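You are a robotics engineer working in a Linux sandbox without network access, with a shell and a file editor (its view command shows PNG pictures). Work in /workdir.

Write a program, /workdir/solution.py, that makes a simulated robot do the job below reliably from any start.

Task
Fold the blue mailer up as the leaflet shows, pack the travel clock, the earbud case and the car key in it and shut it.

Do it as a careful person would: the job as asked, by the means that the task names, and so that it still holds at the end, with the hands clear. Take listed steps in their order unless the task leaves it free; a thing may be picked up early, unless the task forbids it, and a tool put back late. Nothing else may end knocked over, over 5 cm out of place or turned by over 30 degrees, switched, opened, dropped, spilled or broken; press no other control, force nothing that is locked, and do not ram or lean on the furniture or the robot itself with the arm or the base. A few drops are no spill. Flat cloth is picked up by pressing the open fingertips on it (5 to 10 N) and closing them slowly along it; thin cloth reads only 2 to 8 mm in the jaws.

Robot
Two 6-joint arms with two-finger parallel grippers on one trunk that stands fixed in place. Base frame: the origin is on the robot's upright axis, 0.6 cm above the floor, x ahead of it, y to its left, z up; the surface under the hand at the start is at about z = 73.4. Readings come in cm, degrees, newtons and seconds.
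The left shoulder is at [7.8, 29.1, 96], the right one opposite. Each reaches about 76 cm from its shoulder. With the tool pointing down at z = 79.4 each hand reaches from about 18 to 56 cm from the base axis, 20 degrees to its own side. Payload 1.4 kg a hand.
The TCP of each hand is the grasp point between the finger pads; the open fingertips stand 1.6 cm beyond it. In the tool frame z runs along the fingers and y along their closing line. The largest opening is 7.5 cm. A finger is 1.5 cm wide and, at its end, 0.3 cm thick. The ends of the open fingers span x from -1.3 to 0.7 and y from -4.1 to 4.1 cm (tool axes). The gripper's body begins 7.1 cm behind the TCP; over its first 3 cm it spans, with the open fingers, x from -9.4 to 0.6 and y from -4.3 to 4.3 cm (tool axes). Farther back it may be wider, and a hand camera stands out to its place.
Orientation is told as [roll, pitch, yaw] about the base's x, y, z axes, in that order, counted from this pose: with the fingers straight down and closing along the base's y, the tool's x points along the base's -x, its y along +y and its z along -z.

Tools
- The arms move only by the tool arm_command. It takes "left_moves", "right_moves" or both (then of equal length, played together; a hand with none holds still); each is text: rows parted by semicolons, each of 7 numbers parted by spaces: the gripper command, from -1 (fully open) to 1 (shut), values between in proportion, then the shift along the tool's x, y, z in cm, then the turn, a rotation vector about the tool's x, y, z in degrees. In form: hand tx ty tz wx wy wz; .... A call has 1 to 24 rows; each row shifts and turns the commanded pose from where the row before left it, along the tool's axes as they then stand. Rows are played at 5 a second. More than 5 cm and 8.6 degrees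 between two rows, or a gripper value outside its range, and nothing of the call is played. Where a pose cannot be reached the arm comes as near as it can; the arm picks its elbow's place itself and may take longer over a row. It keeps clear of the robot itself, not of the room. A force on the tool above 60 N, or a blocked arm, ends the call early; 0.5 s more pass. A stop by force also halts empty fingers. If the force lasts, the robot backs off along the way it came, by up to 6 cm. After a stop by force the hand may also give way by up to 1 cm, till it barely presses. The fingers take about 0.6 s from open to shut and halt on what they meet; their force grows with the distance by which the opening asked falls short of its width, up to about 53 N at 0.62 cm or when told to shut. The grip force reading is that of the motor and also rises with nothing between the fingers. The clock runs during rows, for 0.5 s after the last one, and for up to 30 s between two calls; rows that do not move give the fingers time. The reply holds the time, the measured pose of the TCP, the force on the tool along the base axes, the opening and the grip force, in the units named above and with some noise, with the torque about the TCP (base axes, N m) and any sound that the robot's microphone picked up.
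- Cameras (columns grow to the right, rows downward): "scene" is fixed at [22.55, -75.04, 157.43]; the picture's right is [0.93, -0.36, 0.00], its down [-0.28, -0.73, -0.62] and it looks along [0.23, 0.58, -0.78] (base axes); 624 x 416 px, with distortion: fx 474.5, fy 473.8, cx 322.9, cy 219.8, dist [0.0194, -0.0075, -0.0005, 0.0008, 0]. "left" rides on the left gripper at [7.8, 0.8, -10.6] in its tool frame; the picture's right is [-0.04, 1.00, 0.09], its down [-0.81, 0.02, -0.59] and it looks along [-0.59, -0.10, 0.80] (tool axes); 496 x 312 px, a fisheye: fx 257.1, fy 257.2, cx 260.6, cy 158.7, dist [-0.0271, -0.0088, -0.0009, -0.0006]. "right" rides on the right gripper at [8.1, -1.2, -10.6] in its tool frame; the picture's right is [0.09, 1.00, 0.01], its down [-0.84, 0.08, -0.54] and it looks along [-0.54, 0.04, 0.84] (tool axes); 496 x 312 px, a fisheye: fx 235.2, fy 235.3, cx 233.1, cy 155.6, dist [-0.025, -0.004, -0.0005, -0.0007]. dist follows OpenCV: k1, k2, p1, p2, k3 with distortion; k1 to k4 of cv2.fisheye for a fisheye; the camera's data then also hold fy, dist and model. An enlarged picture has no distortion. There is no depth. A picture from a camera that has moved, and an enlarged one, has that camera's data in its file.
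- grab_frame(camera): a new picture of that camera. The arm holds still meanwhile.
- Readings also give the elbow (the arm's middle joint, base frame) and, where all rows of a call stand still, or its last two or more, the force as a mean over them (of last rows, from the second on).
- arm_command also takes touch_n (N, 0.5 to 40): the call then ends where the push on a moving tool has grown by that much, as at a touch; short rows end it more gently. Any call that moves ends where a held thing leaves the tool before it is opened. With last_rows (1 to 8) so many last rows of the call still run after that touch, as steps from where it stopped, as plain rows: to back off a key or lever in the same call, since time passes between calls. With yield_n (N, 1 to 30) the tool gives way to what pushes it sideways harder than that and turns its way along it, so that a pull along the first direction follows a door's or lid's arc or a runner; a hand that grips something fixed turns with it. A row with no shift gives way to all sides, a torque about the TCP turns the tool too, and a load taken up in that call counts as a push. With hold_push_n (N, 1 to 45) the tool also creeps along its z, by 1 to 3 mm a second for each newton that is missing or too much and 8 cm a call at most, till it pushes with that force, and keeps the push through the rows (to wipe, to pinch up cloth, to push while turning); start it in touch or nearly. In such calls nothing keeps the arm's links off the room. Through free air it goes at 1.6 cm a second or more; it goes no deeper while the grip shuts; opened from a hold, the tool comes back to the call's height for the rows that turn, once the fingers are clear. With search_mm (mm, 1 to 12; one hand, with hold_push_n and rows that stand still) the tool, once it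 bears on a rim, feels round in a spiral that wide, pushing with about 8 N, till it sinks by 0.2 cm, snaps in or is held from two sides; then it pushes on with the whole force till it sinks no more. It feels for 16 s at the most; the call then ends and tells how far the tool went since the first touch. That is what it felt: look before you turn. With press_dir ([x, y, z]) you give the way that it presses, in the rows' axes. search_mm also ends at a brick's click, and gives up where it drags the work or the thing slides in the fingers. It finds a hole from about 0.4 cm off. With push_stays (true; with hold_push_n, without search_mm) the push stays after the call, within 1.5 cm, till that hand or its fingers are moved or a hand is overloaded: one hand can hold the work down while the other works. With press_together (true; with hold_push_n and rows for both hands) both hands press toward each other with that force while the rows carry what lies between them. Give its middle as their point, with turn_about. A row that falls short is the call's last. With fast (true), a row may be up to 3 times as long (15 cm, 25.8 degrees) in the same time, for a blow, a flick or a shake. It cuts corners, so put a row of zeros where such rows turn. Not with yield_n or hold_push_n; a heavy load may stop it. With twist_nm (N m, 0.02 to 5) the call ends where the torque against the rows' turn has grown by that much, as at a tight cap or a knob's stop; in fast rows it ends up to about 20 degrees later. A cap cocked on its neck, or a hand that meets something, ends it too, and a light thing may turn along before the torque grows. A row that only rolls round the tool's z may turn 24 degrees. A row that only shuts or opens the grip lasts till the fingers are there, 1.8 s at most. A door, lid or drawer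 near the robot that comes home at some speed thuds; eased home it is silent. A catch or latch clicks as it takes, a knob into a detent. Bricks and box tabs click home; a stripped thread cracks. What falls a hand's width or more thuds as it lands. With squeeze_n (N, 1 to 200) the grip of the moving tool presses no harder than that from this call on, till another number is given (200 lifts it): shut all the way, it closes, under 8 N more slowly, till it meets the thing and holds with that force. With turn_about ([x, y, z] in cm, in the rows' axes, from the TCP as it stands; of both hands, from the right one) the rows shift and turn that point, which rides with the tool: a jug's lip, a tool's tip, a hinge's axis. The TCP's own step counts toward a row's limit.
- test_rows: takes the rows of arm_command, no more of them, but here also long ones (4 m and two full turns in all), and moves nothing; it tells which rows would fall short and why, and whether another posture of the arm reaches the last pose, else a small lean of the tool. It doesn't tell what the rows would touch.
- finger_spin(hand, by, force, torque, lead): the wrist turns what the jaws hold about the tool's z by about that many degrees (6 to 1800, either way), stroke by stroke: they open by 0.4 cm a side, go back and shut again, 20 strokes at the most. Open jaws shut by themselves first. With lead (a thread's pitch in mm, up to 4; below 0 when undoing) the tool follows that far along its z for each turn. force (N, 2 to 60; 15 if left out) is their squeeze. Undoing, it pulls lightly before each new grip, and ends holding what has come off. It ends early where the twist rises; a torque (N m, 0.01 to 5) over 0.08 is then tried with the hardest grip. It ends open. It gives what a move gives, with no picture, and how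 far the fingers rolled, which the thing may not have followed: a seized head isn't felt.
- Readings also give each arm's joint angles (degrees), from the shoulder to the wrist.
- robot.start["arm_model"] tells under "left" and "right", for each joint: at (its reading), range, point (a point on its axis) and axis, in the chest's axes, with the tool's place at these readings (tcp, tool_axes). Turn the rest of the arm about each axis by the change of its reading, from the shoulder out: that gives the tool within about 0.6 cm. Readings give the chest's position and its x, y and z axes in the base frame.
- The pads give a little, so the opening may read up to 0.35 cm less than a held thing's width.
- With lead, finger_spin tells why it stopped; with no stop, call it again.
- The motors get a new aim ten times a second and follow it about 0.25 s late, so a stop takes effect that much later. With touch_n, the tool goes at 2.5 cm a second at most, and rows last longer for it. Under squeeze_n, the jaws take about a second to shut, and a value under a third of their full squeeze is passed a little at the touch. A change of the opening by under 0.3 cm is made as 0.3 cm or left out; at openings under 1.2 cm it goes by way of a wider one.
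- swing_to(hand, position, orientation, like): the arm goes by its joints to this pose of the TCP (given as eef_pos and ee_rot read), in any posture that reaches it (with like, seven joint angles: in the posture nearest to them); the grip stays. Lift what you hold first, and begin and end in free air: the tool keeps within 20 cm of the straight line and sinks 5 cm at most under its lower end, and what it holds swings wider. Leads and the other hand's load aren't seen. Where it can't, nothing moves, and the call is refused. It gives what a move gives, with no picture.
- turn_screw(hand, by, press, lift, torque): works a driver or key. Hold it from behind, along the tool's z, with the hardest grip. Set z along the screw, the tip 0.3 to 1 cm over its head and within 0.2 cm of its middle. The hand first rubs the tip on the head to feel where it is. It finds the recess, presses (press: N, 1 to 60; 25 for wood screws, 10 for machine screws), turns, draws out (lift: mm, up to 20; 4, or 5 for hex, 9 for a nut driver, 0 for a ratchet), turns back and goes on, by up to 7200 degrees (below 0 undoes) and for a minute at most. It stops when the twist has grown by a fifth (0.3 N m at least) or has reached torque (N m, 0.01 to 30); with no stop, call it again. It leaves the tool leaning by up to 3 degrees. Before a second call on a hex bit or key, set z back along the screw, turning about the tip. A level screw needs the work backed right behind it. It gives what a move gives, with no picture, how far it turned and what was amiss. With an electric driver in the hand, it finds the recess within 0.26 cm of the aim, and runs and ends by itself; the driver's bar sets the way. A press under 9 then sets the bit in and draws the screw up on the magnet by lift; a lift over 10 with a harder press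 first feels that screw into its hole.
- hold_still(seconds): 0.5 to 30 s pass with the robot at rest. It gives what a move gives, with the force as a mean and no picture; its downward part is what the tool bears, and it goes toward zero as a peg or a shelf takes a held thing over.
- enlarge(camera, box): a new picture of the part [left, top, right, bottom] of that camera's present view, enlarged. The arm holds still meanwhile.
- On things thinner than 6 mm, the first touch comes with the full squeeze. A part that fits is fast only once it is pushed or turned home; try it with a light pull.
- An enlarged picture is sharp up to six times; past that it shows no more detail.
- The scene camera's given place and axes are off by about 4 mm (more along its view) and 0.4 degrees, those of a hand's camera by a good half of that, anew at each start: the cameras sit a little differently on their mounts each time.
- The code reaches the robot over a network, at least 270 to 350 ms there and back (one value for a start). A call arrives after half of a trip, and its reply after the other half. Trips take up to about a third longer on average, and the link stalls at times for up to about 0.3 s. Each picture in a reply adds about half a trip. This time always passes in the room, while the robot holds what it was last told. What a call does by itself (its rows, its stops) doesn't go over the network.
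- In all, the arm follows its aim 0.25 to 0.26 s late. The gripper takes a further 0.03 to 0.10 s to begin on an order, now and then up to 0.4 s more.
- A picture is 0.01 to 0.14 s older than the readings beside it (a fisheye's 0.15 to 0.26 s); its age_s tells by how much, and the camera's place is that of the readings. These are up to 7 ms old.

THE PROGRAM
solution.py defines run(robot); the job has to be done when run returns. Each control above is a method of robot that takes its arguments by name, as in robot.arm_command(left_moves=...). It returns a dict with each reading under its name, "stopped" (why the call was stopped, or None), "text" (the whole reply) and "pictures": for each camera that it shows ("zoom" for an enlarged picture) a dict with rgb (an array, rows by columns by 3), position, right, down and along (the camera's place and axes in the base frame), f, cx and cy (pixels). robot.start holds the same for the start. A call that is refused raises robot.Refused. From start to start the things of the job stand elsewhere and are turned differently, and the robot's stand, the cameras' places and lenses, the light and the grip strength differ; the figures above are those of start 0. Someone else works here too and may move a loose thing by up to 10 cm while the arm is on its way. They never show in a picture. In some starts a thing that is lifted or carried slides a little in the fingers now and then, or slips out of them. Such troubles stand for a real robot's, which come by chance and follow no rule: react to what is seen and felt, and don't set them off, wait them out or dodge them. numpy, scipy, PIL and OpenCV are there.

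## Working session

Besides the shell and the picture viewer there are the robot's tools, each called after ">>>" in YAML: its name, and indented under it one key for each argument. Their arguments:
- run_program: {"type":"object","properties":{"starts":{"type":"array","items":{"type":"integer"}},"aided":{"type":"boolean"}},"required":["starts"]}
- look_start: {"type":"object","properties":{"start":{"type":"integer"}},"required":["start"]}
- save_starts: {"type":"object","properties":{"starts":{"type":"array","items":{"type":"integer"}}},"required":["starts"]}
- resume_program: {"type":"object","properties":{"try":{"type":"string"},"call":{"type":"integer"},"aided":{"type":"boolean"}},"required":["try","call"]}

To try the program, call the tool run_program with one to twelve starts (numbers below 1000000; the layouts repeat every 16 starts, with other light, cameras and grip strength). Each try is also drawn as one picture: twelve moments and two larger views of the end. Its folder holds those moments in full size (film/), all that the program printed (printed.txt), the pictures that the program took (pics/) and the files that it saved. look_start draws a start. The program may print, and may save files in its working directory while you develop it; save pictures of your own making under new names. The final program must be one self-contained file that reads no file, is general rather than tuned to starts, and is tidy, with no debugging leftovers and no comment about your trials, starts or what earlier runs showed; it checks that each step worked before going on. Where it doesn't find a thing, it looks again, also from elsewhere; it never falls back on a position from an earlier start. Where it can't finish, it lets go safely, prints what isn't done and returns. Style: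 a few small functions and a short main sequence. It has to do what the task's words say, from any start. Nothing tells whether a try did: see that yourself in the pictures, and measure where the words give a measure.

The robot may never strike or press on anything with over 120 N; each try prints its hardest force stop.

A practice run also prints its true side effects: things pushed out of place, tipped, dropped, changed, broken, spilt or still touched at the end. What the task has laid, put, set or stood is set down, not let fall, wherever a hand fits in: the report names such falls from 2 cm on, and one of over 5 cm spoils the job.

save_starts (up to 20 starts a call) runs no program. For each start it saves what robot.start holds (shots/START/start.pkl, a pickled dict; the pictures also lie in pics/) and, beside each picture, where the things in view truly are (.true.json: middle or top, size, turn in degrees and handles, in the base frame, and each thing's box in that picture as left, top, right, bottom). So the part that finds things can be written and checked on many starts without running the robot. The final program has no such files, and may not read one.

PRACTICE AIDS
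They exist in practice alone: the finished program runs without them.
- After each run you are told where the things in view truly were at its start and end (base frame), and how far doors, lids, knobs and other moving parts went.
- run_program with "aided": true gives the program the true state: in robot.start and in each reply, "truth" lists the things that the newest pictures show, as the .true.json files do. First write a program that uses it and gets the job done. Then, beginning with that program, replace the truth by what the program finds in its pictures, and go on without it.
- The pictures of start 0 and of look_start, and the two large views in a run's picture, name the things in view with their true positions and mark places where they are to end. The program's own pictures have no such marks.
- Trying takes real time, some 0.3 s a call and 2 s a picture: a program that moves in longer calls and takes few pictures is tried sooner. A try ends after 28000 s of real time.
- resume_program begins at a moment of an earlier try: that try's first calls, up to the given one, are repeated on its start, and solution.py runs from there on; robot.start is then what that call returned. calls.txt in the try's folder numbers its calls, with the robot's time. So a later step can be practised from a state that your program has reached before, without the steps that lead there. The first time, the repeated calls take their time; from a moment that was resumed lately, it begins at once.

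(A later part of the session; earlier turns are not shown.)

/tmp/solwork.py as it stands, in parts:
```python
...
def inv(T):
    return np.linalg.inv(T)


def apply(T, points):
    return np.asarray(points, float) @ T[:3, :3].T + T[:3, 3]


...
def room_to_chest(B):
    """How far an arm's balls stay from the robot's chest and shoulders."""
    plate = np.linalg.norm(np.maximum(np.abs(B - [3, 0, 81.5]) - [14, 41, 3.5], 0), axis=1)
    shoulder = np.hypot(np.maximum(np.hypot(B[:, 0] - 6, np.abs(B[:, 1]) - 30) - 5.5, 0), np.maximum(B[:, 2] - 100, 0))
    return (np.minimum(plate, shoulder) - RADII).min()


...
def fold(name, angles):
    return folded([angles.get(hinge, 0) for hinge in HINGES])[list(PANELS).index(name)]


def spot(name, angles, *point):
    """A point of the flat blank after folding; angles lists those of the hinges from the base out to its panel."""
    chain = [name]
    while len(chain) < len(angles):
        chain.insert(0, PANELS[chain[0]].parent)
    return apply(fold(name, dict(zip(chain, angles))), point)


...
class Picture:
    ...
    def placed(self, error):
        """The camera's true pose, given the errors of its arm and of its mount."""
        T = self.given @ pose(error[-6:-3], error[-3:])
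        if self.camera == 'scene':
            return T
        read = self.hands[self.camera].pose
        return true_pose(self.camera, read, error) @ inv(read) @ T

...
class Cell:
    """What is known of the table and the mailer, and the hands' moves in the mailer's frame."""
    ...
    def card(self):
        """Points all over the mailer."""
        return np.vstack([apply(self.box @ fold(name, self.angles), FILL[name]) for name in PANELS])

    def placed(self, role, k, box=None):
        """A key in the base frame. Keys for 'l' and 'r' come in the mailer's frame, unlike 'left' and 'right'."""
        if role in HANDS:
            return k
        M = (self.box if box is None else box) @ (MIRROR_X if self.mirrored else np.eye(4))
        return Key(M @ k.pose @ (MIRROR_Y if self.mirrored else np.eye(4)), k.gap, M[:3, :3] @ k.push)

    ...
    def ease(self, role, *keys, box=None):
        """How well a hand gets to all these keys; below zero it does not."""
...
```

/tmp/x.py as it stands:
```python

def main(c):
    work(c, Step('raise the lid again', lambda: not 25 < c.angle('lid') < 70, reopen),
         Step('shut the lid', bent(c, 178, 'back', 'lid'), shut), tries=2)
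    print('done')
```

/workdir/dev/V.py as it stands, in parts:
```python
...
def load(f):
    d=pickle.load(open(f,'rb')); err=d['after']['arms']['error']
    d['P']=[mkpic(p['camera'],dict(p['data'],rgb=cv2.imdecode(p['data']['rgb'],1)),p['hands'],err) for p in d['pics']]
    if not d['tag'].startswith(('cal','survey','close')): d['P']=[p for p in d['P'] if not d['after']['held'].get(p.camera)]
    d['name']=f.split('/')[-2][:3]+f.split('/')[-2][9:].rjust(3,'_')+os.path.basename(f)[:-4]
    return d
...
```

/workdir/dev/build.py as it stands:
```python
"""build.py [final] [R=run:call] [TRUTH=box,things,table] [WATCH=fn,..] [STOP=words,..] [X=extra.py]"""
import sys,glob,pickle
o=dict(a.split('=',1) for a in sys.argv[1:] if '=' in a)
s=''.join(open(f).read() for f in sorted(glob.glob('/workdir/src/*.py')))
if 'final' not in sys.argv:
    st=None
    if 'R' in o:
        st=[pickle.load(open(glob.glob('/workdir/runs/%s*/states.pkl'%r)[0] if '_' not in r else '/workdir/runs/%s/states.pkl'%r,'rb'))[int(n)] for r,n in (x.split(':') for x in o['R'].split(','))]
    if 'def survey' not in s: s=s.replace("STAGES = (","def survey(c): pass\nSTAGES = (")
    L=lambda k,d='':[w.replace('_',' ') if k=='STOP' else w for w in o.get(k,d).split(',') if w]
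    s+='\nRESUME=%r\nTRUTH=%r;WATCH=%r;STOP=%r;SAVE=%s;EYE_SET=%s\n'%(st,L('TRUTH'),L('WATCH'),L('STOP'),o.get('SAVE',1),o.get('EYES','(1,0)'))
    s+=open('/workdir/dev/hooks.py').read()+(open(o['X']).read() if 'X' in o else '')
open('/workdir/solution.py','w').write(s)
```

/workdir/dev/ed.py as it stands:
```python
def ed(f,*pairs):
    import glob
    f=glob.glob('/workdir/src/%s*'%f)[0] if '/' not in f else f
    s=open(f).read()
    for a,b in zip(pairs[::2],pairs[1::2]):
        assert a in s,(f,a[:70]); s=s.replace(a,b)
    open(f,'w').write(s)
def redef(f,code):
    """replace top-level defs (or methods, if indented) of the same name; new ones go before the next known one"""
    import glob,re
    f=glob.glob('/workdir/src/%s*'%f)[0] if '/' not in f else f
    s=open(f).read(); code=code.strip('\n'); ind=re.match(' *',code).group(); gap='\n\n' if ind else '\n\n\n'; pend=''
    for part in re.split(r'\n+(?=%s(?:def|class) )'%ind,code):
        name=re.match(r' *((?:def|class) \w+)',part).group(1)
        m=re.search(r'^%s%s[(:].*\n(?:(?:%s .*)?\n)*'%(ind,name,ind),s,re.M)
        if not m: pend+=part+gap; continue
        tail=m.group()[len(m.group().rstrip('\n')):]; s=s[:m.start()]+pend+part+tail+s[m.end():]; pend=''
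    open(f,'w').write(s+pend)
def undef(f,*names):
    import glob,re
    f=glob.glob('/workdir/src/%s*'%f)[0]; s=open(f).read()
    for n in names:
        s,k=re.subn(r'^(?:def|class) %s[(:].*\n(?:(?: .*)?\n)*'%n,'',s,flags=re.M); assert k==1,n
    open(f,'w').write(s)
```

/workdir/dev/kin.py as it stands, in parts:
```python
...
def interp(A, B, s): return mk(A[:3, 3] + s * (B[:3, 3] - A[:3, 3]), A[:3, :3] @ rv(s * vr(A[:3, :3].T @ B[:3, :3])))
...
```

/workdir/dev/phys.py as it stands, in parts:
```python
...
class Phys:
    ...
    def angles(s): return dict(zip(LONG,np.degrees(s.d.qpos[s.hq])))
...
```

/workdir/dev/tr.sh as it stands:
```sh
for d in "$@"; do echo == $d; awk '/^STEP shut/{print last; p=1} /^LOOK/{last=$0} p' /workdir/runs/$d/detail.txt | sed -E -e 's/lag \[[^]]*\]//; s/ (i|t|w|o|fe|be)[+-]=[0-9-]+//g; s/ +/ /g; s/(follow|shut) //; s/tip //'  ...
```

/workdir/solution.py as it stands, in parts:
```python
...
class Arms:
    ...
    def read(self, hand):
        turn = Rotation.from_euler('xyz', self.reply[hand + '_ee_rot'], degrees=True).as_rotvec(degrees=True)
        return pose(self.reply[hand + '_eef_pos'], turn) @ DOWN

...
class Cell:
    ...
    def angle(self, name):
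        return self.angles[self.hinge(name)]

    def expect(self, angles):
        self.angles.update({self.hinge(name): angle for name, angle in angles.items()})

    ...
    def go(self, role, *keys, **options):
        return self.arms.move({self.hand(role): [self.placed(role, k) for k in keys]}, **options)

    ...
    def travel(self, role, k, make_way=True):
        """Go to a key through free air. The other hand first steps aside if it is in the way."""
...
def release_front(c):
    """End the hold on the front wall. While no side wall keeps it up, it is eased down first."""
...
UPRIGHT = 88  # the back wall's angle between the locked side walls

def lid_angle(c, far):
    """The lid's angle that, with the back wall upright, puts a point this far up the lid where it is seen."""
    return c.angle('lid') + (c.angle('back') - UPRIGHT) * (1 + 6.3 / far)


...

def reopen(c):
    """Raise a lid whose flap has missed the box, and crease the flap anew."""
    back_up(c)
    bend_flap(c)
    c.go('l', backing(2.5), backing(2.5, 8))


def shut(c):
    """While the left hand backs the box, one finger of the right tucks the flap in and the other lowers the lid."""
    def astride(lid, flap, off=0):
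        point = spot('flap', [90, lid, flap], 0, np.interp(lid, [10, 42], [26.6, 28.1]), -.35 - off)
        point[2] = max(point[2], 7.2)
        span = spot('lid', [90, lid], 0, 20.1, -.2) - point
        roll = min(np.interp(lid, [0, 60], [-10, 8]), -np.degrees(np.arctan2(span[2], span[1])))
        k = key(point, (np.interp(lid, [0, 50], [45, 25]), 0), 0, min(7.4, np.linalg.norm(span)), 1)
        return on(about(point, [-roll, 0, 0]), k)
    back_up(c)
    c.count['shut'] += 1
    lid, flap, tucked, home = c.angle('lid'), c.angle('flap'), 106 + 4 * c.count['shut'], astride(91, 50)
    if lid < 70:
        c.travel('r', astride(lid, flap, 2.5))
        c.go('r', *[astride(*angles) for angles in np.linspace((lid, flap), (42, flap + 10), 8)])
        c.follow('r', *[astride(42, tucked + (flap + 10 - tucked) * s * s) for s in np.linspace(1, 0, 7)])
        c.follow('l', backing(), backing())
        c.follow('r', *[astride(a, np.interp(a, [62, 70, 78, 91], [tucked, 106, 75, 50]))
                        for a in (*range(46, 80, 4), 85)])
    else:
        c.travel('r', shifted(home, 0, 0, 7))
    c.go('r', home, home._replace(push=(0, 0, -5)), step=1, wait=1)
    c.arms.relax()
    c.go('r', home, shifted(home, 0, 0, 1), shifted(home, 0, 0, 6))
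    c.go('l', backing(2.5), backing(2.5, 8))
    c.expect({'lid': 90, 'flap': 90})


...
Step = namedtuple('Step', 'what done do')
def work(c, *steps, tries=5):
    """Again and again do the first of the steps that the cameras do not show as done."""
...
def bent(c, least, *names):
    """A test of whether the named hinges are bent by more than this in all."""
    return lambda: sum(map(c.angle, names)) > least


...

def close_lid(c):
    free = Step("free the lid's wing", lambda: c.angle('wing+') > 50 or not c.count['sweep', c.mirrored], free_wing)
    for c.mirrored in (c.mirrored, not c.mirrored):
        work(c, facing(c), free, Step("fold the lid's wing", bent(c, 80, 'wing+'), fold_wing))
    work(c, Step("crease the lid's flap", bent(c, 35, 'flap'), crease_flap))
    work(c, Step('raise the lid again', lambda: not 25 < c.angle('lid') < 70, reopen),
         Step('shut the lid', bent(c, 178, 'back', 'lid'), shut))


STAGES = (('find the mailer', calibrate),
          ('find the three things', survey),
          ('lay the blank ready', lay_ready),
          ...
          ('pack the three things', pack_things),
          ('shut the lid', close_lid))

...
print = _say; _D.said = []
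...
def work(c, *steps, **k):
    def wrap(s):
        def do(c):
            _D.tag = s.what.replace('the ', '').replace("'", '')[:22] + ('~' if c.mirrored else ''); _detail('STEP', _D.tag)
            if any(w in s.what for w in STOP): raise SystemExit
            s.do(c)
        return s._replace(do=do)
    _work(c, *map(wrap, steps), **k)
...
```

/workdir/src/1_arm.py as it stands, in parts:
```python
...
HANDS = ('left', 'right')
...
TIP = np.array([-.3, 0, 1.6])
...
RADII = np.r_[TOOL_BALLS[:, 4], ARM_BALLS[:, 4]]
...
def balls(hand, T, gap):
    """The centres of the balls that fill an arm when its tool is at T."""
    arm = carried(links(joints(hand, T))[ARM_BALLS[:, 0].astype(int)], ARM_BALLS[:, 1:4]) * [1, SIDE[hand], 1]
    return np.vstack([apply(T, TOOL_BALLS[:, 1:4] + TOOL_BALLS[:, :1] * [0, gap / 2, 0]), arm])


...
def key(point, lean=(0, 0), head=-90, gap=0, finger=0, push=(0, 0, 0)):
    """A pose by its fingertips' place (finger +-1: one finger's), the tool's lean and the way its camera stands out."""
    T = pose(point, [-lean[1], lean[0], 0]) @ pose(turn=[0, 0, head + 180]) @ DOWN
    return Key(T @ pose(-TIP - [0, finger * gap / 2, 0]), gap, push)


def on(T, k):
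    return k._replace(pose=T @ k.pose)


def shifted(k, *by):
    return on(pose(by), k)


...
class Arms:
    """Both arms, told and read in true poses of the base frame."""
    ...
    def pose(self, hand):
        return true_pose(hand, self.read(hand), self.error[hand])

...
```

```bash
cd /workdir/dev; python3 - <<'E'
from ed import *
ed('8','''def lid_angle(c, far):
    """The lid's angle that, with the back wall upright, puts a point this far up the lid where it is seen."""
    return c.angle('lid') + (c.angle('back') - UPRIGHT) * (1 + 6.3 / far)''','''def lid_angle(c, far, back=UPRIGHT):
    """The lid's angle that, with the back wall at the given one, puts a point this far up the lid where it is seen."""
    return c.angle('lid') + (c.angle('back') - back) * (1 + 6.3 / far)''')
ed('8',"np.interp(lid, [10, 42], [26.6, 28.1])","28.1")
ed('8',"lid, flap, tucked, home = c.angle('lid'), c.angle('flap')","lid, flap, tucked, home = lid_angle(c, 14, 90), c.angle('flap')")
E
python3 build.py R=121_start94:776,121_start97:718,121_start217:704,121_start212:737,109_start82:745 WATCH=shut,follow STOP=raise_the_lid_again SAVE=0 && python3 -c "import ast;ast.parse(open('/workdir/solution.py').read());print('ok')"; grep -A13 "^def release_front" ../src/7_fold.py | tail -5; grep -n "FRONT_HOLD =" -A8 ../src/7_fold.py; grep -A8 "^def grip" ../src/7_fold.py;  grep -A30 "^def face_robot" ../src/7_fold.py; grep -A6 "^def at_station" ../src/7_fold.py
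```

```text
ok
            c.look()


def hold_front(c, force=4):
    """The left hand holds the front wall upright, and by it the mailer. Returns that hold as a key."""
159:FRONT_HANDLE, FRONT_HOLD = ((-2, -5.9, 0), -90, 180, 12), ((-4.8, -5.9, 0), -90, 180, 35)
160-BASE_PIN = (-2, -3.5), (-8, -42)  # the point and the tool's lean
161-
162-
163-def flap_handle(back):
164-    return (-1, *([5.9, 0] + 17.77 * cs(back))), 90, 180, 6
165-
166-
167-def prise_front(c):
def grip(hinge, out, head, slant, angle, far=3, gap=0, rise=None):
    """The jaws round a panel that stands up by this angle, that far from its hinge; rise is the tool's own angle."""
    way, tilt = cs(out), 90 - (angle if rise is None else rise)
    T = pose(np.add(hinge, far * np.r_[cs(angle)[0] * way, cs(angle)[1]]), [-tilt * way[1], tilt * way[0], 0])
    return on(T, key([0, 0, 0], slant * cs(head), head, gap))


def pinch(c, role, name, handle, angle, least_rise=33):
    """Take a raised panel between the jaws."""
def face_robot(c, station=FACING):
    """Bring the mailer before the robot by its front wall, with the hand and grip that get it farthest."""
    release_front(c)
    angle, by = c.angle('front'), change(c.box, c.station(*station))

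    def merit(option):
        role, handle = option
        eases = [c.ease(role, grip(*handle, angle + 6, 9.5), grip(*handle, angle))]
        eases += [c.ease(role, grip(*handle, max(angle, 80)), box=changed(c.box, s * by)) for s in np.linspace(0, 1, 7)]
        return np.minimum.accumulate(np.clip(eases, -.5, 1)).sum()
    role, handle = max(((role, ((-s * u, -5.9, 0), -90, 90 + 90 * s, slant)) for role, s, (u, slant) in
                        product('lr', (1, -1), ((2, 12), (4, 22), (4.8, 34), (0, 0)))), key=merit)
    pinch(c, role, 'front wall', handle, angle)
    c.go(role, *[grip(*handle, a) for a in np.linspace(angle, max(angle, 80), 5)])
    carry(c, role, grip(*handle, max(angle, 80)), station)
    c.go(role, *[grip(*handle, a) for a in np.linspace(max(angle, 80), max(angle, 62), 4)])
    c.let_go(role)


# ---------------------------------------------------------------- the ears and the side walls

# The tool's lean (u, v) and heading at an ear's angle.
EAR_POSTURES = {
    'back': [(-37, 60, -3, -70), (0, 60, 1, -75), (45, 50, -10, -90), (90, 38, -35, -105), (130, 25, -45, -95)],
    'front': [(0, 15, -28, -160), (45, 30, -20, -130), (90, 30, -15, -135), (120, 30, 0, -165), (150, 35, 3, -170)]}


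def release_front(c):
    """End the hold on the front wall. While no side wall keeps it up, it is eased down first."""
    for hand in HANDS:
        if c.held[hand] == 'mailer':
def at_station(c, station, far=2.5, angle=7):
    return (distance(c.box, c.station(*station)) < [far, angle]).all()


def best_pushes(c):
    """(nook, the fingertip's track, the blank's pose after it) for the pushes that lead soonest to the station."""
    nooks, turns, shifts = pushes()
```

>>> resume_program:
  try: "121_start94"
  call: 776
  aided: true

```text
start 94: the program ran to its end; ended at 1585 s after 68 calls; force stops 0; side effects: none; picture: runs/122_start94/film.png
truly, at the start (base frame, cm): blue mailer middle [45.1, -18.6, 73.7], turned 5.0 degrees; travel clock middle [40.4, 19.6, 74.4], turned 134.0 degrees; blue mailer inside top [45.0, -18.2, 73.8], turned 5.0 degrees; earbud case middle [31.4, 6.6, 74.5], turned 115.0 degrees; car key middle [58.4, -41.1, 74.4], turned -160.0 degrees; blue mailer left lid wing middle [32.6, -1.5, 73.7], turned to 0.0 degrees (shut 90.0, open 0.0); blue mailer left back ear middle [32.2, -10.7, 73.7], turned to 0.0 degrees (shut 90.0, open 0.0); blue mailer tuck flap middle [42.9, 7.8, 73.7], turned to -0.0 degrees (shut 90.0, open 0.0); blue mailer lid middle [43.6, -0.7, 73.7], turned to -0.0 degrees (shut 90.0, open 0.0); blue mailer left wall top middle [28.6, -19.9, 73.7], turned to -0.0 degrees (shut 90.0, open 0.0); blue mailer left inner wall middle [25.2, -20.2, 73.7], turned to -0.0 degrees (shut 90.0, open 0.0); blue mailer left outer wall middle [32.1, -19.6, 73.7], turned to -0.0 degrees (shut 90.0, open 0.0); blue mailer back wall middle [44.3, -9.5, 73.7], turned to -0.0 degrees (shut 90.0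, open 0.0); blue mailer left front ear middle [33.7, -28.4, 73.7], turned to -0.0 degrees (shut 90.0, open 0.0); blue mailer front wall middle [45.8, -27.5, 73.7], turned to 0.0 degrees (shut 90.0, open 0.0); blue mailer right lid wing middle [54.6, 0.3, 73.7], turned to 0.0 degrees (shut 90.0, open 0.0)
truly, at the end (base frame, cm): blue mailer middle [34.2, 0.7, 73.7], turned -92.0 degrees; travel clock middle [34.3, 4.7, 74.7], turned -3.0 degrees; earbud case middle [34.2, -4.2, 74.8], turned 87.0 degrees; car key middle [33.8, 0.2, 74.7], turned -93.0 degrees; blue mailer right lid wing middle [33.6, -7.9, 81.4], turned to 92.1 degrees (shut 90.0, open 0.0); blue mailer left lid wing middle [34.2, 9.3, 81.4], turned to 91.3 degrees (shut 90.0, open 0.0); blue mailer right wall top middle [33.9, -8.8, 80.1], turned to 80.8 degrees (shut 90.0, open 0.0); blue mailer left wall top middle [34.5, 10.2, 80.1], turned to 80.9 degrees (shut 90.0, open 0.0); blue mailer tuck flap middle [27.7, 0.9, 86.2], turned to 39.7 degrees (shut 90.0, open 0.0); blue mailer right outer wall middle [33.8, -9.2, 76.9], turned to 89.6 degrees (shut 90.0, open 0.0); blue mailer right inner wall middle [33.9, -8.5, 77.0], turned to 98.5 degrees (shut 90.0, open 0.0); blue mailer left outer wall middle [34.5, 10.5, 76.9], turned to 89.6 degrees (shut 90.0, open 0.0); blue mailer lid middle [35.2, 0.6, 83.3], turned to 54.5 degrees (shut 90.0, open 0.0); blue mailer front wall middle [28.3, 0.9, 76.8], turned to 90.6 degrees (shut 90.0, open 0.0); blue mailer back wall middle [40.0, 0.5, 76.9], turned to 91.0 degrees (shut 90.0, open 0.0)
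truly, parts that move: blue mailer left lid wing turns from 90 (shut) to 0 (open) degrees: 0 at the start, 0 to 172 on the way, 91.3 at the end; blue mailer left back ear turns from 90 (shut) to 0 (open) degrees: 0 at the start, -78.9 to 164.1 on the way, 89.5 at the end; blue mailer tuck flap turns from 90 (shut) to 0 (open) degrees: -0 at the start, -41.1 to 97.6 on the way, 39.7 at the end; blue mailer lid turns from 90 (shut) to 0 (open) degrees: -0 at the start, -34 to 87.1 on the way, 54.5 at the end; blue mailer left wall top turns from 90 (shut) to 0 (open) degrees: -0 at the start, -0 to 99.3 on the way, 80.9 at the end; blue mailer left inner wall turns from 90 (shut) to 0 (open) degrees: -0 at the start, -0 to 99.9 on the way, 98.4 at the end; blue mailer left outer wall turns from 90 (shut) to 0 (open) degrees: -0 at the start, -0 to 90.4 on the way, 89.6 at the end; blue mailer back wall turns from 90 (shut) to 0 (open) degrees: -0 at the start, -0.1 to 161.8 on the way, 91 at the end
dev stop
```

```bash
cd /workdir; bash dev/tr.sh 122_start94 | head -18
```

```text
== 122_start94

STEP lid~
#777 let_go left [ 9.3 -6.3 8.8] F [1.0, -0.7, 0.1] gap 2.72 
LOOK #786 (39.8 0.3 -90) flap=51
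#788 back_up l [0.1 6.7 2.6] F [2.7, 0.4, -1.6] gap 0.0 
#791 r [-0.5 -2.6 14.5] F [-0.5, 0.1, 4.2] gap 7.21 | [ 0.4 -3.8 0. 2.6] t0 lid=46
#793 r [-0.5 -2.6 14.5] F [-0.4, 0.3, 3.4] gap 7.21 | [ 0.4 -3.8 0. 2.6] t0 lid=46
#795 r [ 0.2 -2.7 12.8] F [0.4, -0.3, 2.1] gap 6.61 | [-0.4 -2.4 0. 2.6] t0 lid=57
#797 r [ 0.2 -2.3 12. ] F [1.8, -0.9, 1.5] gap 6.1 | [-0.5 -1. 0. 2.2] t0 lid=64
#799 r [ 0.2 -2.1 11.8] F [-0.1, -0.8, 0.4] gap 5.72 | [-0.5 -0.4 0. 1.6] t0 lid=66
#801 r [-0. -1.6 11.8] F [1.0, -0.6, 1.0] gap 5.31 | [-0.4 -0.4 0. 1.7] t0 lid=66
#803 r [-0. -1.7 11.7] F [1.7, -0.7, 1.0] gap 5.31 | [-0.4 -0.4 0. 1.7] t0 lid=66
#805 r [-0. -1.7 11.7] F [-0.6, -0.3, 0.3] gap 5.0 | [-0.4 -0.4 0. 1.7] t0 lid=66
#807 l [0.1 6.7 2.6] F [3.2, -0.1, -1.4] gap 0.0 | [-0.4 -0.4 0. 1.7] t0 lid=66
#809 l [0.3 6.7 2.8] F [2.0, 0.4, -1.8] gap 0.0 | [-0.4 -0.4 0. 1.7] t0 lid=66
#811 r [-0. -1.9 11.3] F [1.0, -1.6, 1.4] gap 5.0 | [-0.4 -0.4 0. 1.7] t0 lid=70
#813 r [-0. -2.3 10.6] F [0.6, -1.3, 1.4] gap 5.0 | [-0.5 -0.5 0. 1.8] t0 lid=75
```

```bash
cd /workdir; grep -B1 -A14 "^def balls" src/1_arm.py; grep -n "^RADII\|^BALLS\|^TIP\|FACING" -A2 src/1_arm.py | head -20; grep -n "FACING.*=" src/7_fold.py | head -2; cat > /tmp/a.py <<'E'
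import glob,pickle,zlib,numpy as np,sys
exec(''.join(open(f).read() for f in sorted(glob.glob('/workdir/src/*.py'))))
d,e=pickle.loads(zlib.decompress(pickle.load(open('/workdir/runs/121_start94/states.pkl','rb'))[786]))
c=Cell.__new__(Cell); a=d.pop('arms'); c.__dict__.update(d); c.arms=Arms.__new__(Arms); c.arms.error={h:np.zeros(24) for h in HANDS}
P=[]
for l in (0,25,50): c.angles['lid']=l; P.append(c.card())
tr=cKDTree(np.vstack(P)); R=[]
def bx(dx): return pose([dx,0,0])@c.box
for lu,lv,h in product((-58,-45,-30),(-5,-15,-25),(-180,-150,-120,-90,-45,0,30,150)):
    k=key([.3,-6.7,2.8],(lu,lv),h); B=balls('left',c.placed('l',k).pose,0); far=np.linalg.norm(B-apply(c.placed('l',k).pose,TIP),axis=1)>4
    R.append((lu,lv,h,round(min(c.ease('l',k,shifted(k,0,-2,0),shifted(k,-4,-2.5,3),box=bx(x)) for x in(-2,4)),1),round((tr.query(B)[0]-RADII)[far].min(),1),round((B[:,2]-RADII)[far].min()-c.level,1)))
for r in sorted(R,key=lambda r:-min(r[3:]))[:8]: print(*r)
R=[]
for lu,lv,h in product((15,30,45),(0,10,20),(0,180,-90)):
    o=[]
    for l in (-12,0,25,50):
        c.angles['lid']=l; k=key(spot('lid',[88,l],0,22,-.45),(lu,lv),h); B=balls('right',c.placed('r',k).pose,0); far=np.linalg.norm(B-apply(c.placed('r',k).pose,TIP),axis=1)>4
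        o.append((min(c.ease('r',k,shifted(k,0,2.5,0),box=bx(x)) for x in(-2,4)),(cKDTree(c.card()).query(B)[0]-RADII)[far].min()))
    R.append((lu,lv,h,*np.min(o,0).round(1)))
for r in sorted(R,key=lambda r:-min(r[3:]))[:8]: print(*r)
E
python3 /tmp/a.py
```

```text
def balls(hand, T, gap):
    """The centres of the balls that fill an arm when its tool is at T."""
    arm = carried(links(joints(hand, T))[ARM_BALLS[:, 0].astype(int)], ARM_BALLS[:, 1:4]) * [1, SIDE[hand], 1]
    return np.vstack([apply(T, TOOL_BALLS[:, 1:4] + TOOL_BALLS[:, :1] * [0, gap / 2, 0]), arm])


def room_to_chest(B):
    """How far an arm's balls stay from the robot's chest and shoulders."""
    plate = np.linalg.norm(np.maximum(np.abs(B - [3, 0, 81.5]) - [14, 41, 3.5], 0), axis=1)
    shoulder = np.hypot(np.maximum(np.hypot(B[:, 0] - 6, np.abs(B[:, 1]) - 30) - 5.5, 0), np.maximum(B[:, 2] - 100, 0))
    return (np.minimum(plate, shoulder) - RADII).min()


def room_between(A, B):
    return (np.linalg.norm(A[:, None] - B, axis=2) - RADII - RADII[:, None]).min()
6:TIP = np.array([-.3, 0, 1.6])
7-LOWEST, HIGHEST = np.array([[-148, -88, 22, -88, 2, -118], [173, 118, 175, 88, 178, 118]])
8-STIFFNESS = np.array([206, 226, 257, 11, 11, 8.4])  # of the joints, N m per radian
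--
23:RADII = np.r_[TOOL_BALLS[:, 4], ARM_BALLS[:, 4]]
24-
25-
4:LAID, SIDEWAYS, HALF_TURNED, FACING = (39, -1, 1), (38.5, -1, 7), (43, -1, -45), (39.5, 0, -90)
-58 -15 150 -0.0 0.1 1.9
-58 -25 150 -0.5 0.7 2.0
-45 -15 150 -0.0 -0.9 4.2
-58 -5 150 1.6 -1.1 1.5
-58 -25 -180 0.2 -1.2 -0.5
-45 -5 150 1.7 -1.3 4.6
-58 -15 -180 2.4 -1.4 -0.0
-45 -25 150 -1.4 -0.6 3.8
45 0 0 -0.8 -0.4
30 0 180 -1.8 -1.7
45 0 180 -1.7 -1.8
45 10 180 -4.5 -1.6
15 0 180 -5.7 -0.7
45 0 -90 -5.7 0.5
30 0 0 -6.4 -0.2
30 10 180 -7.1 -1.1
```

```bash
cd /workdir; grep -n "c.ahead =" src/*.py; head -4 /tmp/a.py > /tmp/b.py; cat >> /tmp/b.py <<'E'
P=[]
for l in (0,25,48): c.angles['lid']=l; P.append(c.card())
tr=cKDTree(np.vstack(P)); R=[]
def bx(dx): return pose([dx,0,0])@c.box
for u,lu,lv,h in product((-2,-4.5),(-68,-58),(-5,-12,-20),(180,165,150,135)):
    k=key([u,-6.7,2.5],(lu,lv),h); B=balls('left',c.placed('l',k).pose,0); far=np.linalg.norm(B-apply(c.placed('l',k).pose,TIP),axis=1)>5
    R.append((u,lu,lv,h,round(min(c.ease('l',k,shifted(k,0,-1.5,0),shifted(k,-6,-2,2),box=bx(x)) for x in(-1.5,3)),1),round((tr.query(B)[0]-RADII)[far].min(),1),round((B[:,2]-RADII)[far].min()-c.level,1)))
for r in sorted(R,key=lambda r:-min(r[4:]))[:6]: print(*r)
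R=[]
for u,lu,lv,h in product((0,4),(50,60,70),(-8,0,8),(0,180,-90)):
    o=[]
    for l in (-12,0,25,48):
        c.angles['lid']=l; k=key(spot('lid',[88,l],u,22,-.45),(lu,lv),h); B=balls('right',c.placed('r',k).pose,0); far=np.linalg.norm(B-apply(c.placed('r',k).pose,TIP),axis=1)>5
        o.append((min(c.ease('r',k,shifted(k,0,2,0),box=bx(x)) for x in(-1.5,3)),(cKDTree(c.card()).query(B)[0]-RADII)[far].min()))
    R.append((u,lu,lv,h,*np.min(o,0).round(1)))
for r in sorted(R,key=lambda r:-min(r[4:]))[:6]: print(*r)
for lean,head in product((60,75,90),(180,0)):
    hold=key([5.3,5.9,20.6],(lean,0),head)
    print(lean,head,[round(float(min(c.ease('r',on(fold('flap',{'back':88,'lid':l,'flap':f})@inv(fold('back',{'back':90})),hold),box=bx(x)) for x in (-1.5,3))),1) for l,f in((0,-15),(-30,112),(0,50),(20,50),(35,50),(45,50))])
E
python3 /tmp/b.py; sed -n 10,22p src/1_arm.py
```

```text
src/6_survey.py:106:            c.ahead = np.clip(10 - on_table(c, 40), 0, 6)
-4.5 -58 -12 150 0.8 0.2 1.5
-2 -58 -5 135 0.8 0.0 2.5
-4.5 -58 -5 135 0.8 0.0 2.5
-4.5 -58 -20 165 -0.1 0.1 0.3
-2 -58 -12 135 -0.2 0.6 3.0
-4.5 -68 -5 135 -0.1 -0.2 -0.0
4 60 0 -90 4.0 1.1
4 70 0 -90 3.9 1.1
4 50 -8 -90 7.8 0.8
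4 60 -8 -90 7.0 0.7
4 70 -8 -90 4.6 0.7
4 70 8 180 1.0 0.3
60 180 [1.9, 2.8, 3.2, 3.8, -4.2, -9.4]
60 0 [1.3, 0.6, 7.6, 2.4, -7.4, -13.8]
75 180 [-1.2, 3.8, 2.3, 3.4, -2.4, -6.2]
75 0 [2.2, 1.2, 4.7, 1.9, -6.2, -11.4]
90 180 [-12.2, 0.1, -4.5, -0.0, -1.7, -2.9]
90 0 [0.2, 0.3, 0.5, -1.7, -5.3, -7.8]
REST = np.array([0, 0, 90, 90, 90, 0])
AXES = np.array([[0., 0, -1], [0, 1, 0], [0, 1, 0], [0, 1, 0], [1, 0, 0], [0, 0, 1]])
PIVOTS = np.array([[6, 30, 96], [8, 30, 96], [8, 30, 122.4], [32.5, 30, 128.4], [32.5, 30, 121], [32.5, 30, 121]])
MASSES = np.array([0, 1.4, 1, .45, .4, .6])
CENTRES = np.array([[6, 30, 96], [8, 30, 109], [20, 30, 127], [35, 30, 122], [32.5, 30, 118], [32, 30, 113]])
TOOL = pose([28.11, 30, 104.37]) @ DOWN
# Balls that fill the arm: (link, x, y, z, radius) at REST, and (finger, x, y, z, radius) in the tool's frame.
ARM_BALLS = np.array([(4, 32.5, 30, 121, 3.8), (3, 39.3, 30, 121, 4), (3, 32.5, 30, 128.4, 4.2)]
                     + [(2, x, 30, 128.4, 3.6) for x in (27, 22, 17, 12)])
FINGER = [(-.3, 0, 1, .6), (-1.2, .3, -.5, 1.3), (-2, .7, -2.8, 2), (-2, 1.3, -5.3, 2.2), (-6.5, 1.3, -5.5, 2.4)]
TOOL_BALLS = np.array([(f, x, f * y, z, r) for f in (-1, 1) for x, y, z, r in FINGER]
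                      + [(0, x, y, -7.7, 2.6) for x in (-1.5, -7.4) for y in (-2.3, 2.3)]
                      + [(0, -4.4, 0, -11, 3.2), (0, 3, 0, -12, 1), (0, 8.4, 0, -11.7, 2.2)])
```

```bash
cd /workdir/dev; python3 - <<'E'
from ed import *
ed('8','''def reopen(c):''','''def crease_lid(c):
    """Draw the lid half down while the left hand blocks the front wall. After that it follows a light touch."""
    def blocking(off=0, away=0):
        return key([-2.5 - away, -6.7 - off, 2.5 + .3 * away], (-58, -8), 150)

    def at(lid, off=0):
        return key(spot('lid', [UPRIGHT, lid], 1.5, 22, -.3 - off) + [0, .7, 0], (60, -2))
    release_front(c)
    start = lid_angle(c, 10)
    c.travel('l', blocking(1.5, 7))
    c.go('l', blocking(1.2), blocking(), wait=1)
    c.travel('r', at(start, 2.5))
    c.go('r', *map(at, [*np.linspace(start, 46, 8), 35, 20]), at(10, 2))
    c.go('l', blocking(1.2), blocking(1.5, 7))
    c.expect({'lid': 20})


def reopen(c):''')
ed('9','''    work(c, Step("crease the lid's flap", bent(c, 35, 'flap'), crease_flap))
    work(c, Step('raise the lid again', lambda: not 25 < c.angle('lid') < 70, reopen),
''','''    work(c, Step("crease the lid's flap", bent(c, 35, 'flap'), crease_flap))


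def close_lid(c):
    work(c, Step('raise the lid again', lambda: not 35 < c.angle('lid') < 70, reopen),
         Step("crease the lid's hinge", bent(c, 100, 'back', 'lid'), crease_lid),
''')
ed('9','''def close_lid(c):
    free =''','''def fold_lid(c):
    free =''')
ed('9',"""          ('shut the lid', close_lid))""","""          ("fold the lid's wings and flap", fold_lid),
          ('shut the lid', close_lid))""")
E
head -4 /tmp/a.py > /tmp/b.py; cat >> /tmp/b.py <<'E'
def bx(dx): return pose([dx,0,0])@c.box
def blocking(off=0, away=0): return key([-2.5 - away, -6.7 - off, 2.5 + .3 * away], (-58, -8), 150)
def at(lid, off=0): return key(spot('lid', [UPRIGHT, lid], 1.5, 22, -.3 - off) + [0, .7, 0], (60, -2))
print(c.ahead,c.box[:2,3])
for x in (-4,-2,0,3,6): print(x,[round(float(c.ease('l',k,box=bx(x))),1) for k in (blocking(1.5,7),blocking(1.2),blocking())],[round(float(c.ease('r',k,box=bx(x))),1) for k in (at(-10,2.5),at(0),at(46),at(10,2))])
E
python3 /tmp/b.py; printf 'def main(c):\n    close_lid(c)\n    print("done")\n' > /tmp/x.py;  sed -i 's/\/^STEP shut\//\/^STEP (shut|crease lids hinge|raise lid again)\//' tr.sh
python3 build.py R=121_start94:776,121_start97:718,121_start217:704,121_start212:737,109_start82:745 WATCH=shut,follow,crease_lid STOP=raise_the_lid_again SAVE=0 X=/tmp/x.py && python3 -c "import ast;ast.parse(open('/workdir/solution.py').read());print('ok')"
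```

```text
0.0 [39.85 -0.15]
-4 [-0.3, -0.2, 1.0] [7.0, 7.1, 7.5, 7.1]
-2 [1.6, 1.8, 3.0] [6.9, 7.0, 7.4, 7.0]
0 [3.0, 3.8, 5.0] [6.8, 7.0, 7.3, 6.9]
3 [4.8, 6.3, 7.0] [4.6, 6.9, 7.1, 6.8]
6 [6.7, 8.0, 8.7] [-4.3, 6.5, 7.0, 5.9]
ok
```

>>> resume_program:
  try: "121_start94"
  call: 776
  aided: true

```text
start 94: the program ran to its end; ended at 1618 s after 71 calls; force stops 0; side effects: none; picture: runs/123_start94/film.png
truly, at the start (base frame, cm): blue mailer middle [45.1, -18.6, 73.7], turned 5.0 degrees; travel clock middle [40.4, 19.6, 74.4], turned 134.0 degrees; blue mailer inside top [45.0, -18.2, 73.8], turned 5.0 degrees; earbud case middle [31.4, 6.6, 74.5], turned 115.0 degrees; car key middle [58.4, -41.1, 74.4], turned -160.0 degrees; blue mailer left lid wing middle [32.6, -1.5, 73.7], turned to 0.0 degrees (shut 90.0, open 0.0); blue mailer left back ear middle [32.2, -10.7, 73.7], turned to 0.0 degrees (shut 90.0, open 0.0); blue mailer tuck flap middle [42.9, 7.8, 73.7], turned to -0.0 degrees (shut 90.0, open 0.0); blue mailer lid middle [43.6, -0.7, 73.7], turned to -0.0 degrees (shut 90.0, open 0.0); blue mailer left wall top middle [28.6, -19.9, 73.7], turned to -0.0 degrees (shut 90.0, open 0.0); blue mailer left inner wall middle [25.2, -20.2, 73.7], turned to -0.0 degrees (shut 90.0, open 0.0); blue mailer left outer wall middle [32.1, -19.6, 73.7], turned to -0.0 degrees (shut 90.0, open 0.0); blue mailer back wall middle [44.3, -9.5, 73.7], turned to -0.0 degrees (shut 90.0, open 0.0); blue mailer left front ear middle [33.7, -28.4, 73.7], turned to -0.0 degrees (shut 90.0, open 0.0); blue mailer front wall middle [45.8, -27.5, 73.7], turned to 0.0 degrees (shut 90.0, open 0.0); blue mailer right lid wing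 middle [54.6, 0.3, 73.7], turned to 0.0 degrees (shut 90.0, open 0.0)
truly, at the end (base frame, cm): blue mailer middle [35.1, -2.6, 73.7], turned -143.0 degrees; earbud case middle [29.5, -3.6, 74.8], turned 37.0 degrees; car key middle [33.1, -1.6, 74.7], turned -146.0 degrees; blue mailer right lid wing middle [30.7, -11.1, 86.0], turned to 92.1 degrees (shut 90.0, open 0.0); blue mailer tuck flap middle [38.0, -6.5, 93.4], turned to 50.8 degrees (shut 90.0, open 0.0); blue mailer lid middle [38.9, -7.7, 85.7], turned to -6.2 degrees (shut 90.0, open 0.0); blue mailer right wall top middle [27.5, -8.4, 80.1], turned to 80.8 degrees (shut 90.0, open 0.0); blue mailer right outer wall middle [27.2, -8.6, 76.9], turned to 89.6 degrees (shut 90.0, open 0.0); blue mailer right inner wall middle [27.8, -8.2, 77.0], turned to 98.5 degrees (shut 90.0, open 0.0); blue mailer back wall middle [38.6, -7.3, 76.9], turned to 90.8 degrees (shut 90.0, open 0.0); blue mailer left lid wing middle [44.4, -0.6, 86.0], turned to 91.3 degrees (shut 90.0, open 0.0); blue mailer left wall top middle [42.6, 3.1, 80.1], turned to 81.2 degrees (shut 90.0, open 0.0); blue mailer front wall middle [31.5, 2.0, 76.8], turned to 90.6 degrees (shut 90.0, open 0.0); blue mailer left inner wall middle [42.3, 2.9, 77.0], turned to 98.1 degrees (shut 90.0, open 0.0); blue mailer left outer wall middle [42.9, 3.3, 76.9], turned to 89.6 degrees (shut 90.0, open 0.0)
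truly, parts that move: blue mailer left lid wing turns from 90 (shut) to 0 (open) degrees: 0 at the start, 0 to 91.4 on the way, 91.3 at the end; blue mailer left back ear turns from 90 (shut) to 0 (open) degrees: 0 at the start, 0 to 89.5 on the way, 89.5 at the end; blue mailer tuck flap turns from 90 (shut) to 0 (open) degrees: -0 at the start, -0 to 51.1 on the way, 50.8 at the end; blue mailer lid turns from 90 (shut) to 0 (open) degrees: -0 at the start, -8.4 to -0 on the way, -6.2 at the end; blue mailer left wall top turns from 90 (shut) to 0 (open) degrees: -0 at the start, -0 to 81.2 on the way, 81.2 at the end; blue mailer left inner wall turns from 90 (shut) to 0 (open) degrees: -0 at the start, -0 to 98.4 on the way, 98.1 at the end; blue mailer left outer wall turns from 90 (shut) to 0 (open) degrees: -0 at the start, -0 to 89.6 on the way, 89.6 at the end; blue mailer back wall turns from 90 (shut) to 0 (open) degrees: -0 at the start, -0 to 90.8 on the way, 90.8 at the end
Stuck("could not crease the lid's hinge") [('main', 'close_lid(c)'), ('close_lid', "work(c, Step('raise the lid again', lambda: not 35 < c.angle"), ('work', '_work(c, *map(wrap, steps), **k)'), ('work', "raise Stuck('could not ' + step.what)")]
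```

```bash
cd /workdir; bash dev/tr.sh 123_start94; cat runs/*/log.txt | grep "^survey" | awk '{print $3}' | sort -n | uniq -c | tail -5
```

```text
== 123_start94

STEP crease lids hinge
#777 let_go left [-9.3 -6.3 8.8] F [0.9, -0.7, -0.1] gap 2.72 
LOOK #786 (39.8 0.2 -90) flap=51
#789 crease_lid l [-2.5 -6.6 2.6] F [-1.3, -0.5, 2.1] gap 0.0 | [ 0.2 0.6 0. -2.1] t0
#792 crease_lid r [ 1.6 7.9 16.2] F [-2.8, -0.2, 1.1] gap 0.0 | [ 2.2 -2.2 0. -28. ] t0 lid=-6
#794 crease_lid l [-9.6 -8. 4.6] F [0.3, -1.0, -1.8] gap 0.0 | [ 2.2 -2.1 0. -28.4] t0 lid=-6
LOOK #803 (37.5 -2.0 -118) lid=-6
LOOK #803 (37.5 -2.0 -118) lid=-6
STEP crease lids hinge
#806 crease_lid l [-2.6 -6.7 2.5] F [-1.6, 0.5, 0.7] gap 0.0 | [ 0. 0.3 0. -1.4] t0
#809 crease_lid r [ 1.6 7.8 16.3] F [-1.0, -0.5, 0.0] gap 0.0 | [ 2. -2. 0. -25.3] t0 
#811 crease_lid l [-9.5 -8.2 4.4] F [0.9, -0.3, -1.0] gap 0.0 | [ 2. -2. 0. -24.9] t0 
LOOK #820 (34.8 -3.0 -143) 
LOOK #820 (34.8 -3.0 -143) 
STEP crease lids hinge
LOOK #829 (34.8 -2.9 -143) 
LOOK #829 (34.8 -2.9 -143) 
STEP crease lids hinge
LOOK #838 (34.8 -2.9 -143) 
LOOK #838 (34.8 -2.9 -143) 
STEP crease lids hinge
LOOK #847 (34.8 -3.0 -143) 
      1 0.2
      1 0.4
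      1 0.6
      4 0.7
      1 1.5
```

```bash
cd /workdir/dev; head -4 /tmp/a.py > /tmp/b.py; cat >> /tmp/b.py <<'E'
def bx(dx): return pose([dx,0,0])@c.box
P=[]
for l in (0,25,48): c.angles['lid']=l; P.append(c.card())
P=np.vstack(P); tr=cKDTree(P[P[:,2]>c.level+7])
for lu,lv,h in ((-58,-15,150),(-58,-15,158),(-62,-15,155),(-58,-20,160)):
  def blocking(off=0, away=0): return key([1.5 - away, -6.7 - off, 2.2 + .3 * away], (lu,lv), h)
  B=balls('left',c.placed('l',blocking()).pose,0)
  print(lu,lv,h,[[round(float(c.ease('l',k,box=bx(x))),1) for k in (blocking(1.5,7),blocking(1.2),blocking())] for x in (-2,0,3)],(tr.query(B)[0]-RADII).min().round(1),((B[:,2]-RADII)[10:].min()-c.level).round(1),room_to_chest(B).round(1))
def at(lid, off=0): return key(spot('lid', [UPRIGHT, lid], -1.5, 22, -.3 - off) + [0, .7, 0], (60, -2))
for x in (-2,0,3): print(x,[round(float(c.ease('r',k,box=bx(x))),1) for k in (at(-10,2.5),at(0),at(46),at(10,2))])
E
python3 /tmp/b.py; grep -n "^def " sim.py | cut -c1-150; grep -n -i "finger\|FING" sim.py | cut -c1-420 | head -6
```

```text
-58 -15 150 [[0.4, 0.8, 1.5], [2.4, 1.9, 2.6], [4.1, 3.7, 4.6]] 0.3 1.3 4.1
-58 -15 158 [[1.2, 1.4, 2.0], [2.7, 2.4, 3.1], [4.3, 4.3, 5.2]] -0.7 0.6 4.6
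-62 -15 155 [[0.8, 0.0, 0.6], [2.4, 1.0, 1.8], [4.0, 3.0, 4.0]] -0.3 -0.2 3.3
-58 -20 160 [[0.5, 0.5, 0.8], [2.1, 1.1, 1.7], [3.6, 2.8, 3.6]] -0.0 0.4 3.2
-2 [7.3, 7.5, 7.9, 7.5]
0 [7.2, 7.4, 7.8, 7.4]
3 [4.2, 7.2, 7.6, 7.2]
8:def hulls(mo):
17:def render(mo,d,H,at,az,el,span,W=420,Hh=320,skip=()):
```

```bash
cd /workdir/dev; python3 - <<'E'
from ed import *
ed('8',"key([-2.5 - away, -6.7 - off, 2.5 + .3 * away], (-58, -8), 150)","key([1.5 - away, -6.8 - off, 2.2 + .3 * away], (-56, -17), 150)")
ed('8',"[UPRIGHT, lid], 1.5, 22,","[UPRIGHT, lid], -1.5, 22,")
E
python3 build.py R=121_start94:776,121_start97:718,121_start217:704,121_start212:737,109_start82:745 WATCH=shut,follow,crease_lid STOP=raise_the_lid_again SAVE=0 X=/tmp/x.py && python3 -c "import ast;ast.parse(open('/workdir/solution.py').read());print('ok')"
```

```text
ok
```

>>> resume_program:
  try: "121_start94"
  call: 776
  aided: true

```text
start 94: the program ran to its end; ended at 1616 s after 85 calls; force stops 0; side effects: none; picture: runs/124_start94/film.png
truly, at the start (base frame, cm): blue mailer middle [45.1, -18.6, 73.7], turned 5.0 degrees; travel clock middle [40.4, 19.6, 74.4], turned 134.0 degrees; blue mailer inside top [45.0, -18.2, 73.8], turned 5.0 degrees; earbud case middle [31.4, 6.6, 74.5], turned 115.0 degrees; car key middle [58.4, -41.1, 74.4], turned -160.0 degrees; blue mailer left lid wing middle [32.6, -1.5, 73.7], turned to 0.0 degrees (shut 90.0, open 0.0); blue mailer left back ear middle [32.2, -10.7, 73.7], turned to 0.0 degrees (shut 90.0, open 0.0); blue mailer tuck flap middle [42.9, 7.8, 73.7], turned to -0.0 degrees (shut 90.0, open 0.0); blue mailer lid middle [43.6, -0.7, 73.7], turned to -0.0 degrees (shut 90.0, open 0.0); blue mailer left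 wall top middle [28.6, -19.9, 73.7], turned to -0.0 degrees (shut 90.0, open 0.0); blue mailer left inner wall middle [25.2, -20.2, 73.7], turned to -0.0 degrees (shut 90.0, open 0.0); blue mailer left outer wall middle [32.1, -19.6, 73.7], turned to -0.0 degrees (shut 90.0, open 0.0); blue mailer back wall middle [44.3, -9.5, 73.7], turned to -0.0 degrees (shut 90.0, open 0.0); blue mailer left front ear middle [33.7, -28.4, 73.7], turned to -0.0 degrees (shut 90.0, open 0.0); blue mailer front wall middle [45.8, -27.5, 73.7], turned to 0.0 degrees (shut 90.0, open 0.0); blue mailer right lid wing middle [54.6, 0.3, 73.7], turned to 0.0 degrees (shut 90.0, open 0.0)
truly, at the end (base frame, cm): blue mailer middle [39.6, 1.1, 73.7], turned -91.0 degrees; blue mailer left wall top middle [39.8, 10.7, 80.1], turned to 80.9 degrees (shut 90.0, open 0.0); blue mailer right wall top middle [39.3, -8.4, 80.1], turned to 80.8 degrees (shut 90.0, open 0.0); blue mailer left outer wall middle [39.8, 11.0, 76.9], turned to 89.6 degrees (shut 90.0, open 0.0); blue mailer left lid wing middle [39.8, 9.8, 77.4], turned to 91.4 degrees (shut 90.0, open 0.0); blue mailer left inner wall middle [39.8, 10.3, 77.0], turned to 98.3 degrees (shut 90.0, open 0.0); blue mailer right outer wall middle [39.3, -8.7, 76.9], turned to 89.6 degrees (shut 90.0, open 0.0); blue mailer right lid wing middle [39.4, -7.5, 77.4], turned to 92.1 degrees (shut 90.0, open 0.0); blue mailer right inner wall middle [39.4, -8.0, 77.0], turned to 98.5 degrees (shut 90.0, open 0.0); blue mailer lid middle [39.6, 1.1, 79.8], turned to 91.3 degrees (shut 90.0, open 0.0); blue mailer front wall middle [33.6, 1.3, 76.8], turned to 89.3 degrees (shut 90.0, open 0.0); blue mailer tuck flap middle [33.9, 1.3, 76.7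], turned to 88.3 degrees (shut 90.0, open 0.0); blue mailer back wall middle [45.4, 1.0, 76.9], turned to 91.0 degrees (shut 90.0, open 0.0)
truly, parts that move: blue mailer left lid wing turns from 90 (shut) to 0 (open) degrees: 0 at the start, 0 to 91.4 on the way, 91.4 at the end; blue mailer left back ear turns from 90 (shut) to 0 (open) degrees: 0 at the start, 0 to 89.5 on the way, 89.5 at the end; blue mailer tuck flap turns from 90 (shut) to 0 (open) degrees: -0 at the start, -0 to 108.7 on the way, 88.3 at the end; blue mailer lid turns from 90 (shut) to 0 (open) degrees: -0 at the start, -8.4 to 91.3 on the way, 91.3 at the end; blue mailer left wall top turns from 90 (shut) to 0 (open) degrees: -0 at the start, -0 to 80.9 on the way, 80.9 at the end; blue mailer left inner wall turns from 90 (shut) to 0 (open) degrees: -0 at the start, -0 to 98.4 on the way, 98.3 at the end; blue mailer left outer wall turns from 90 (shut) to 0 (open) degrees: -0 at the start, -0 to 89.6 on the way, 89.6 at the end; blue mailer back wall turns from 90 (shut) to 0 (open) degrees: -0 at the start, -0 to 91.2 on the way, 91 at the end
done
```

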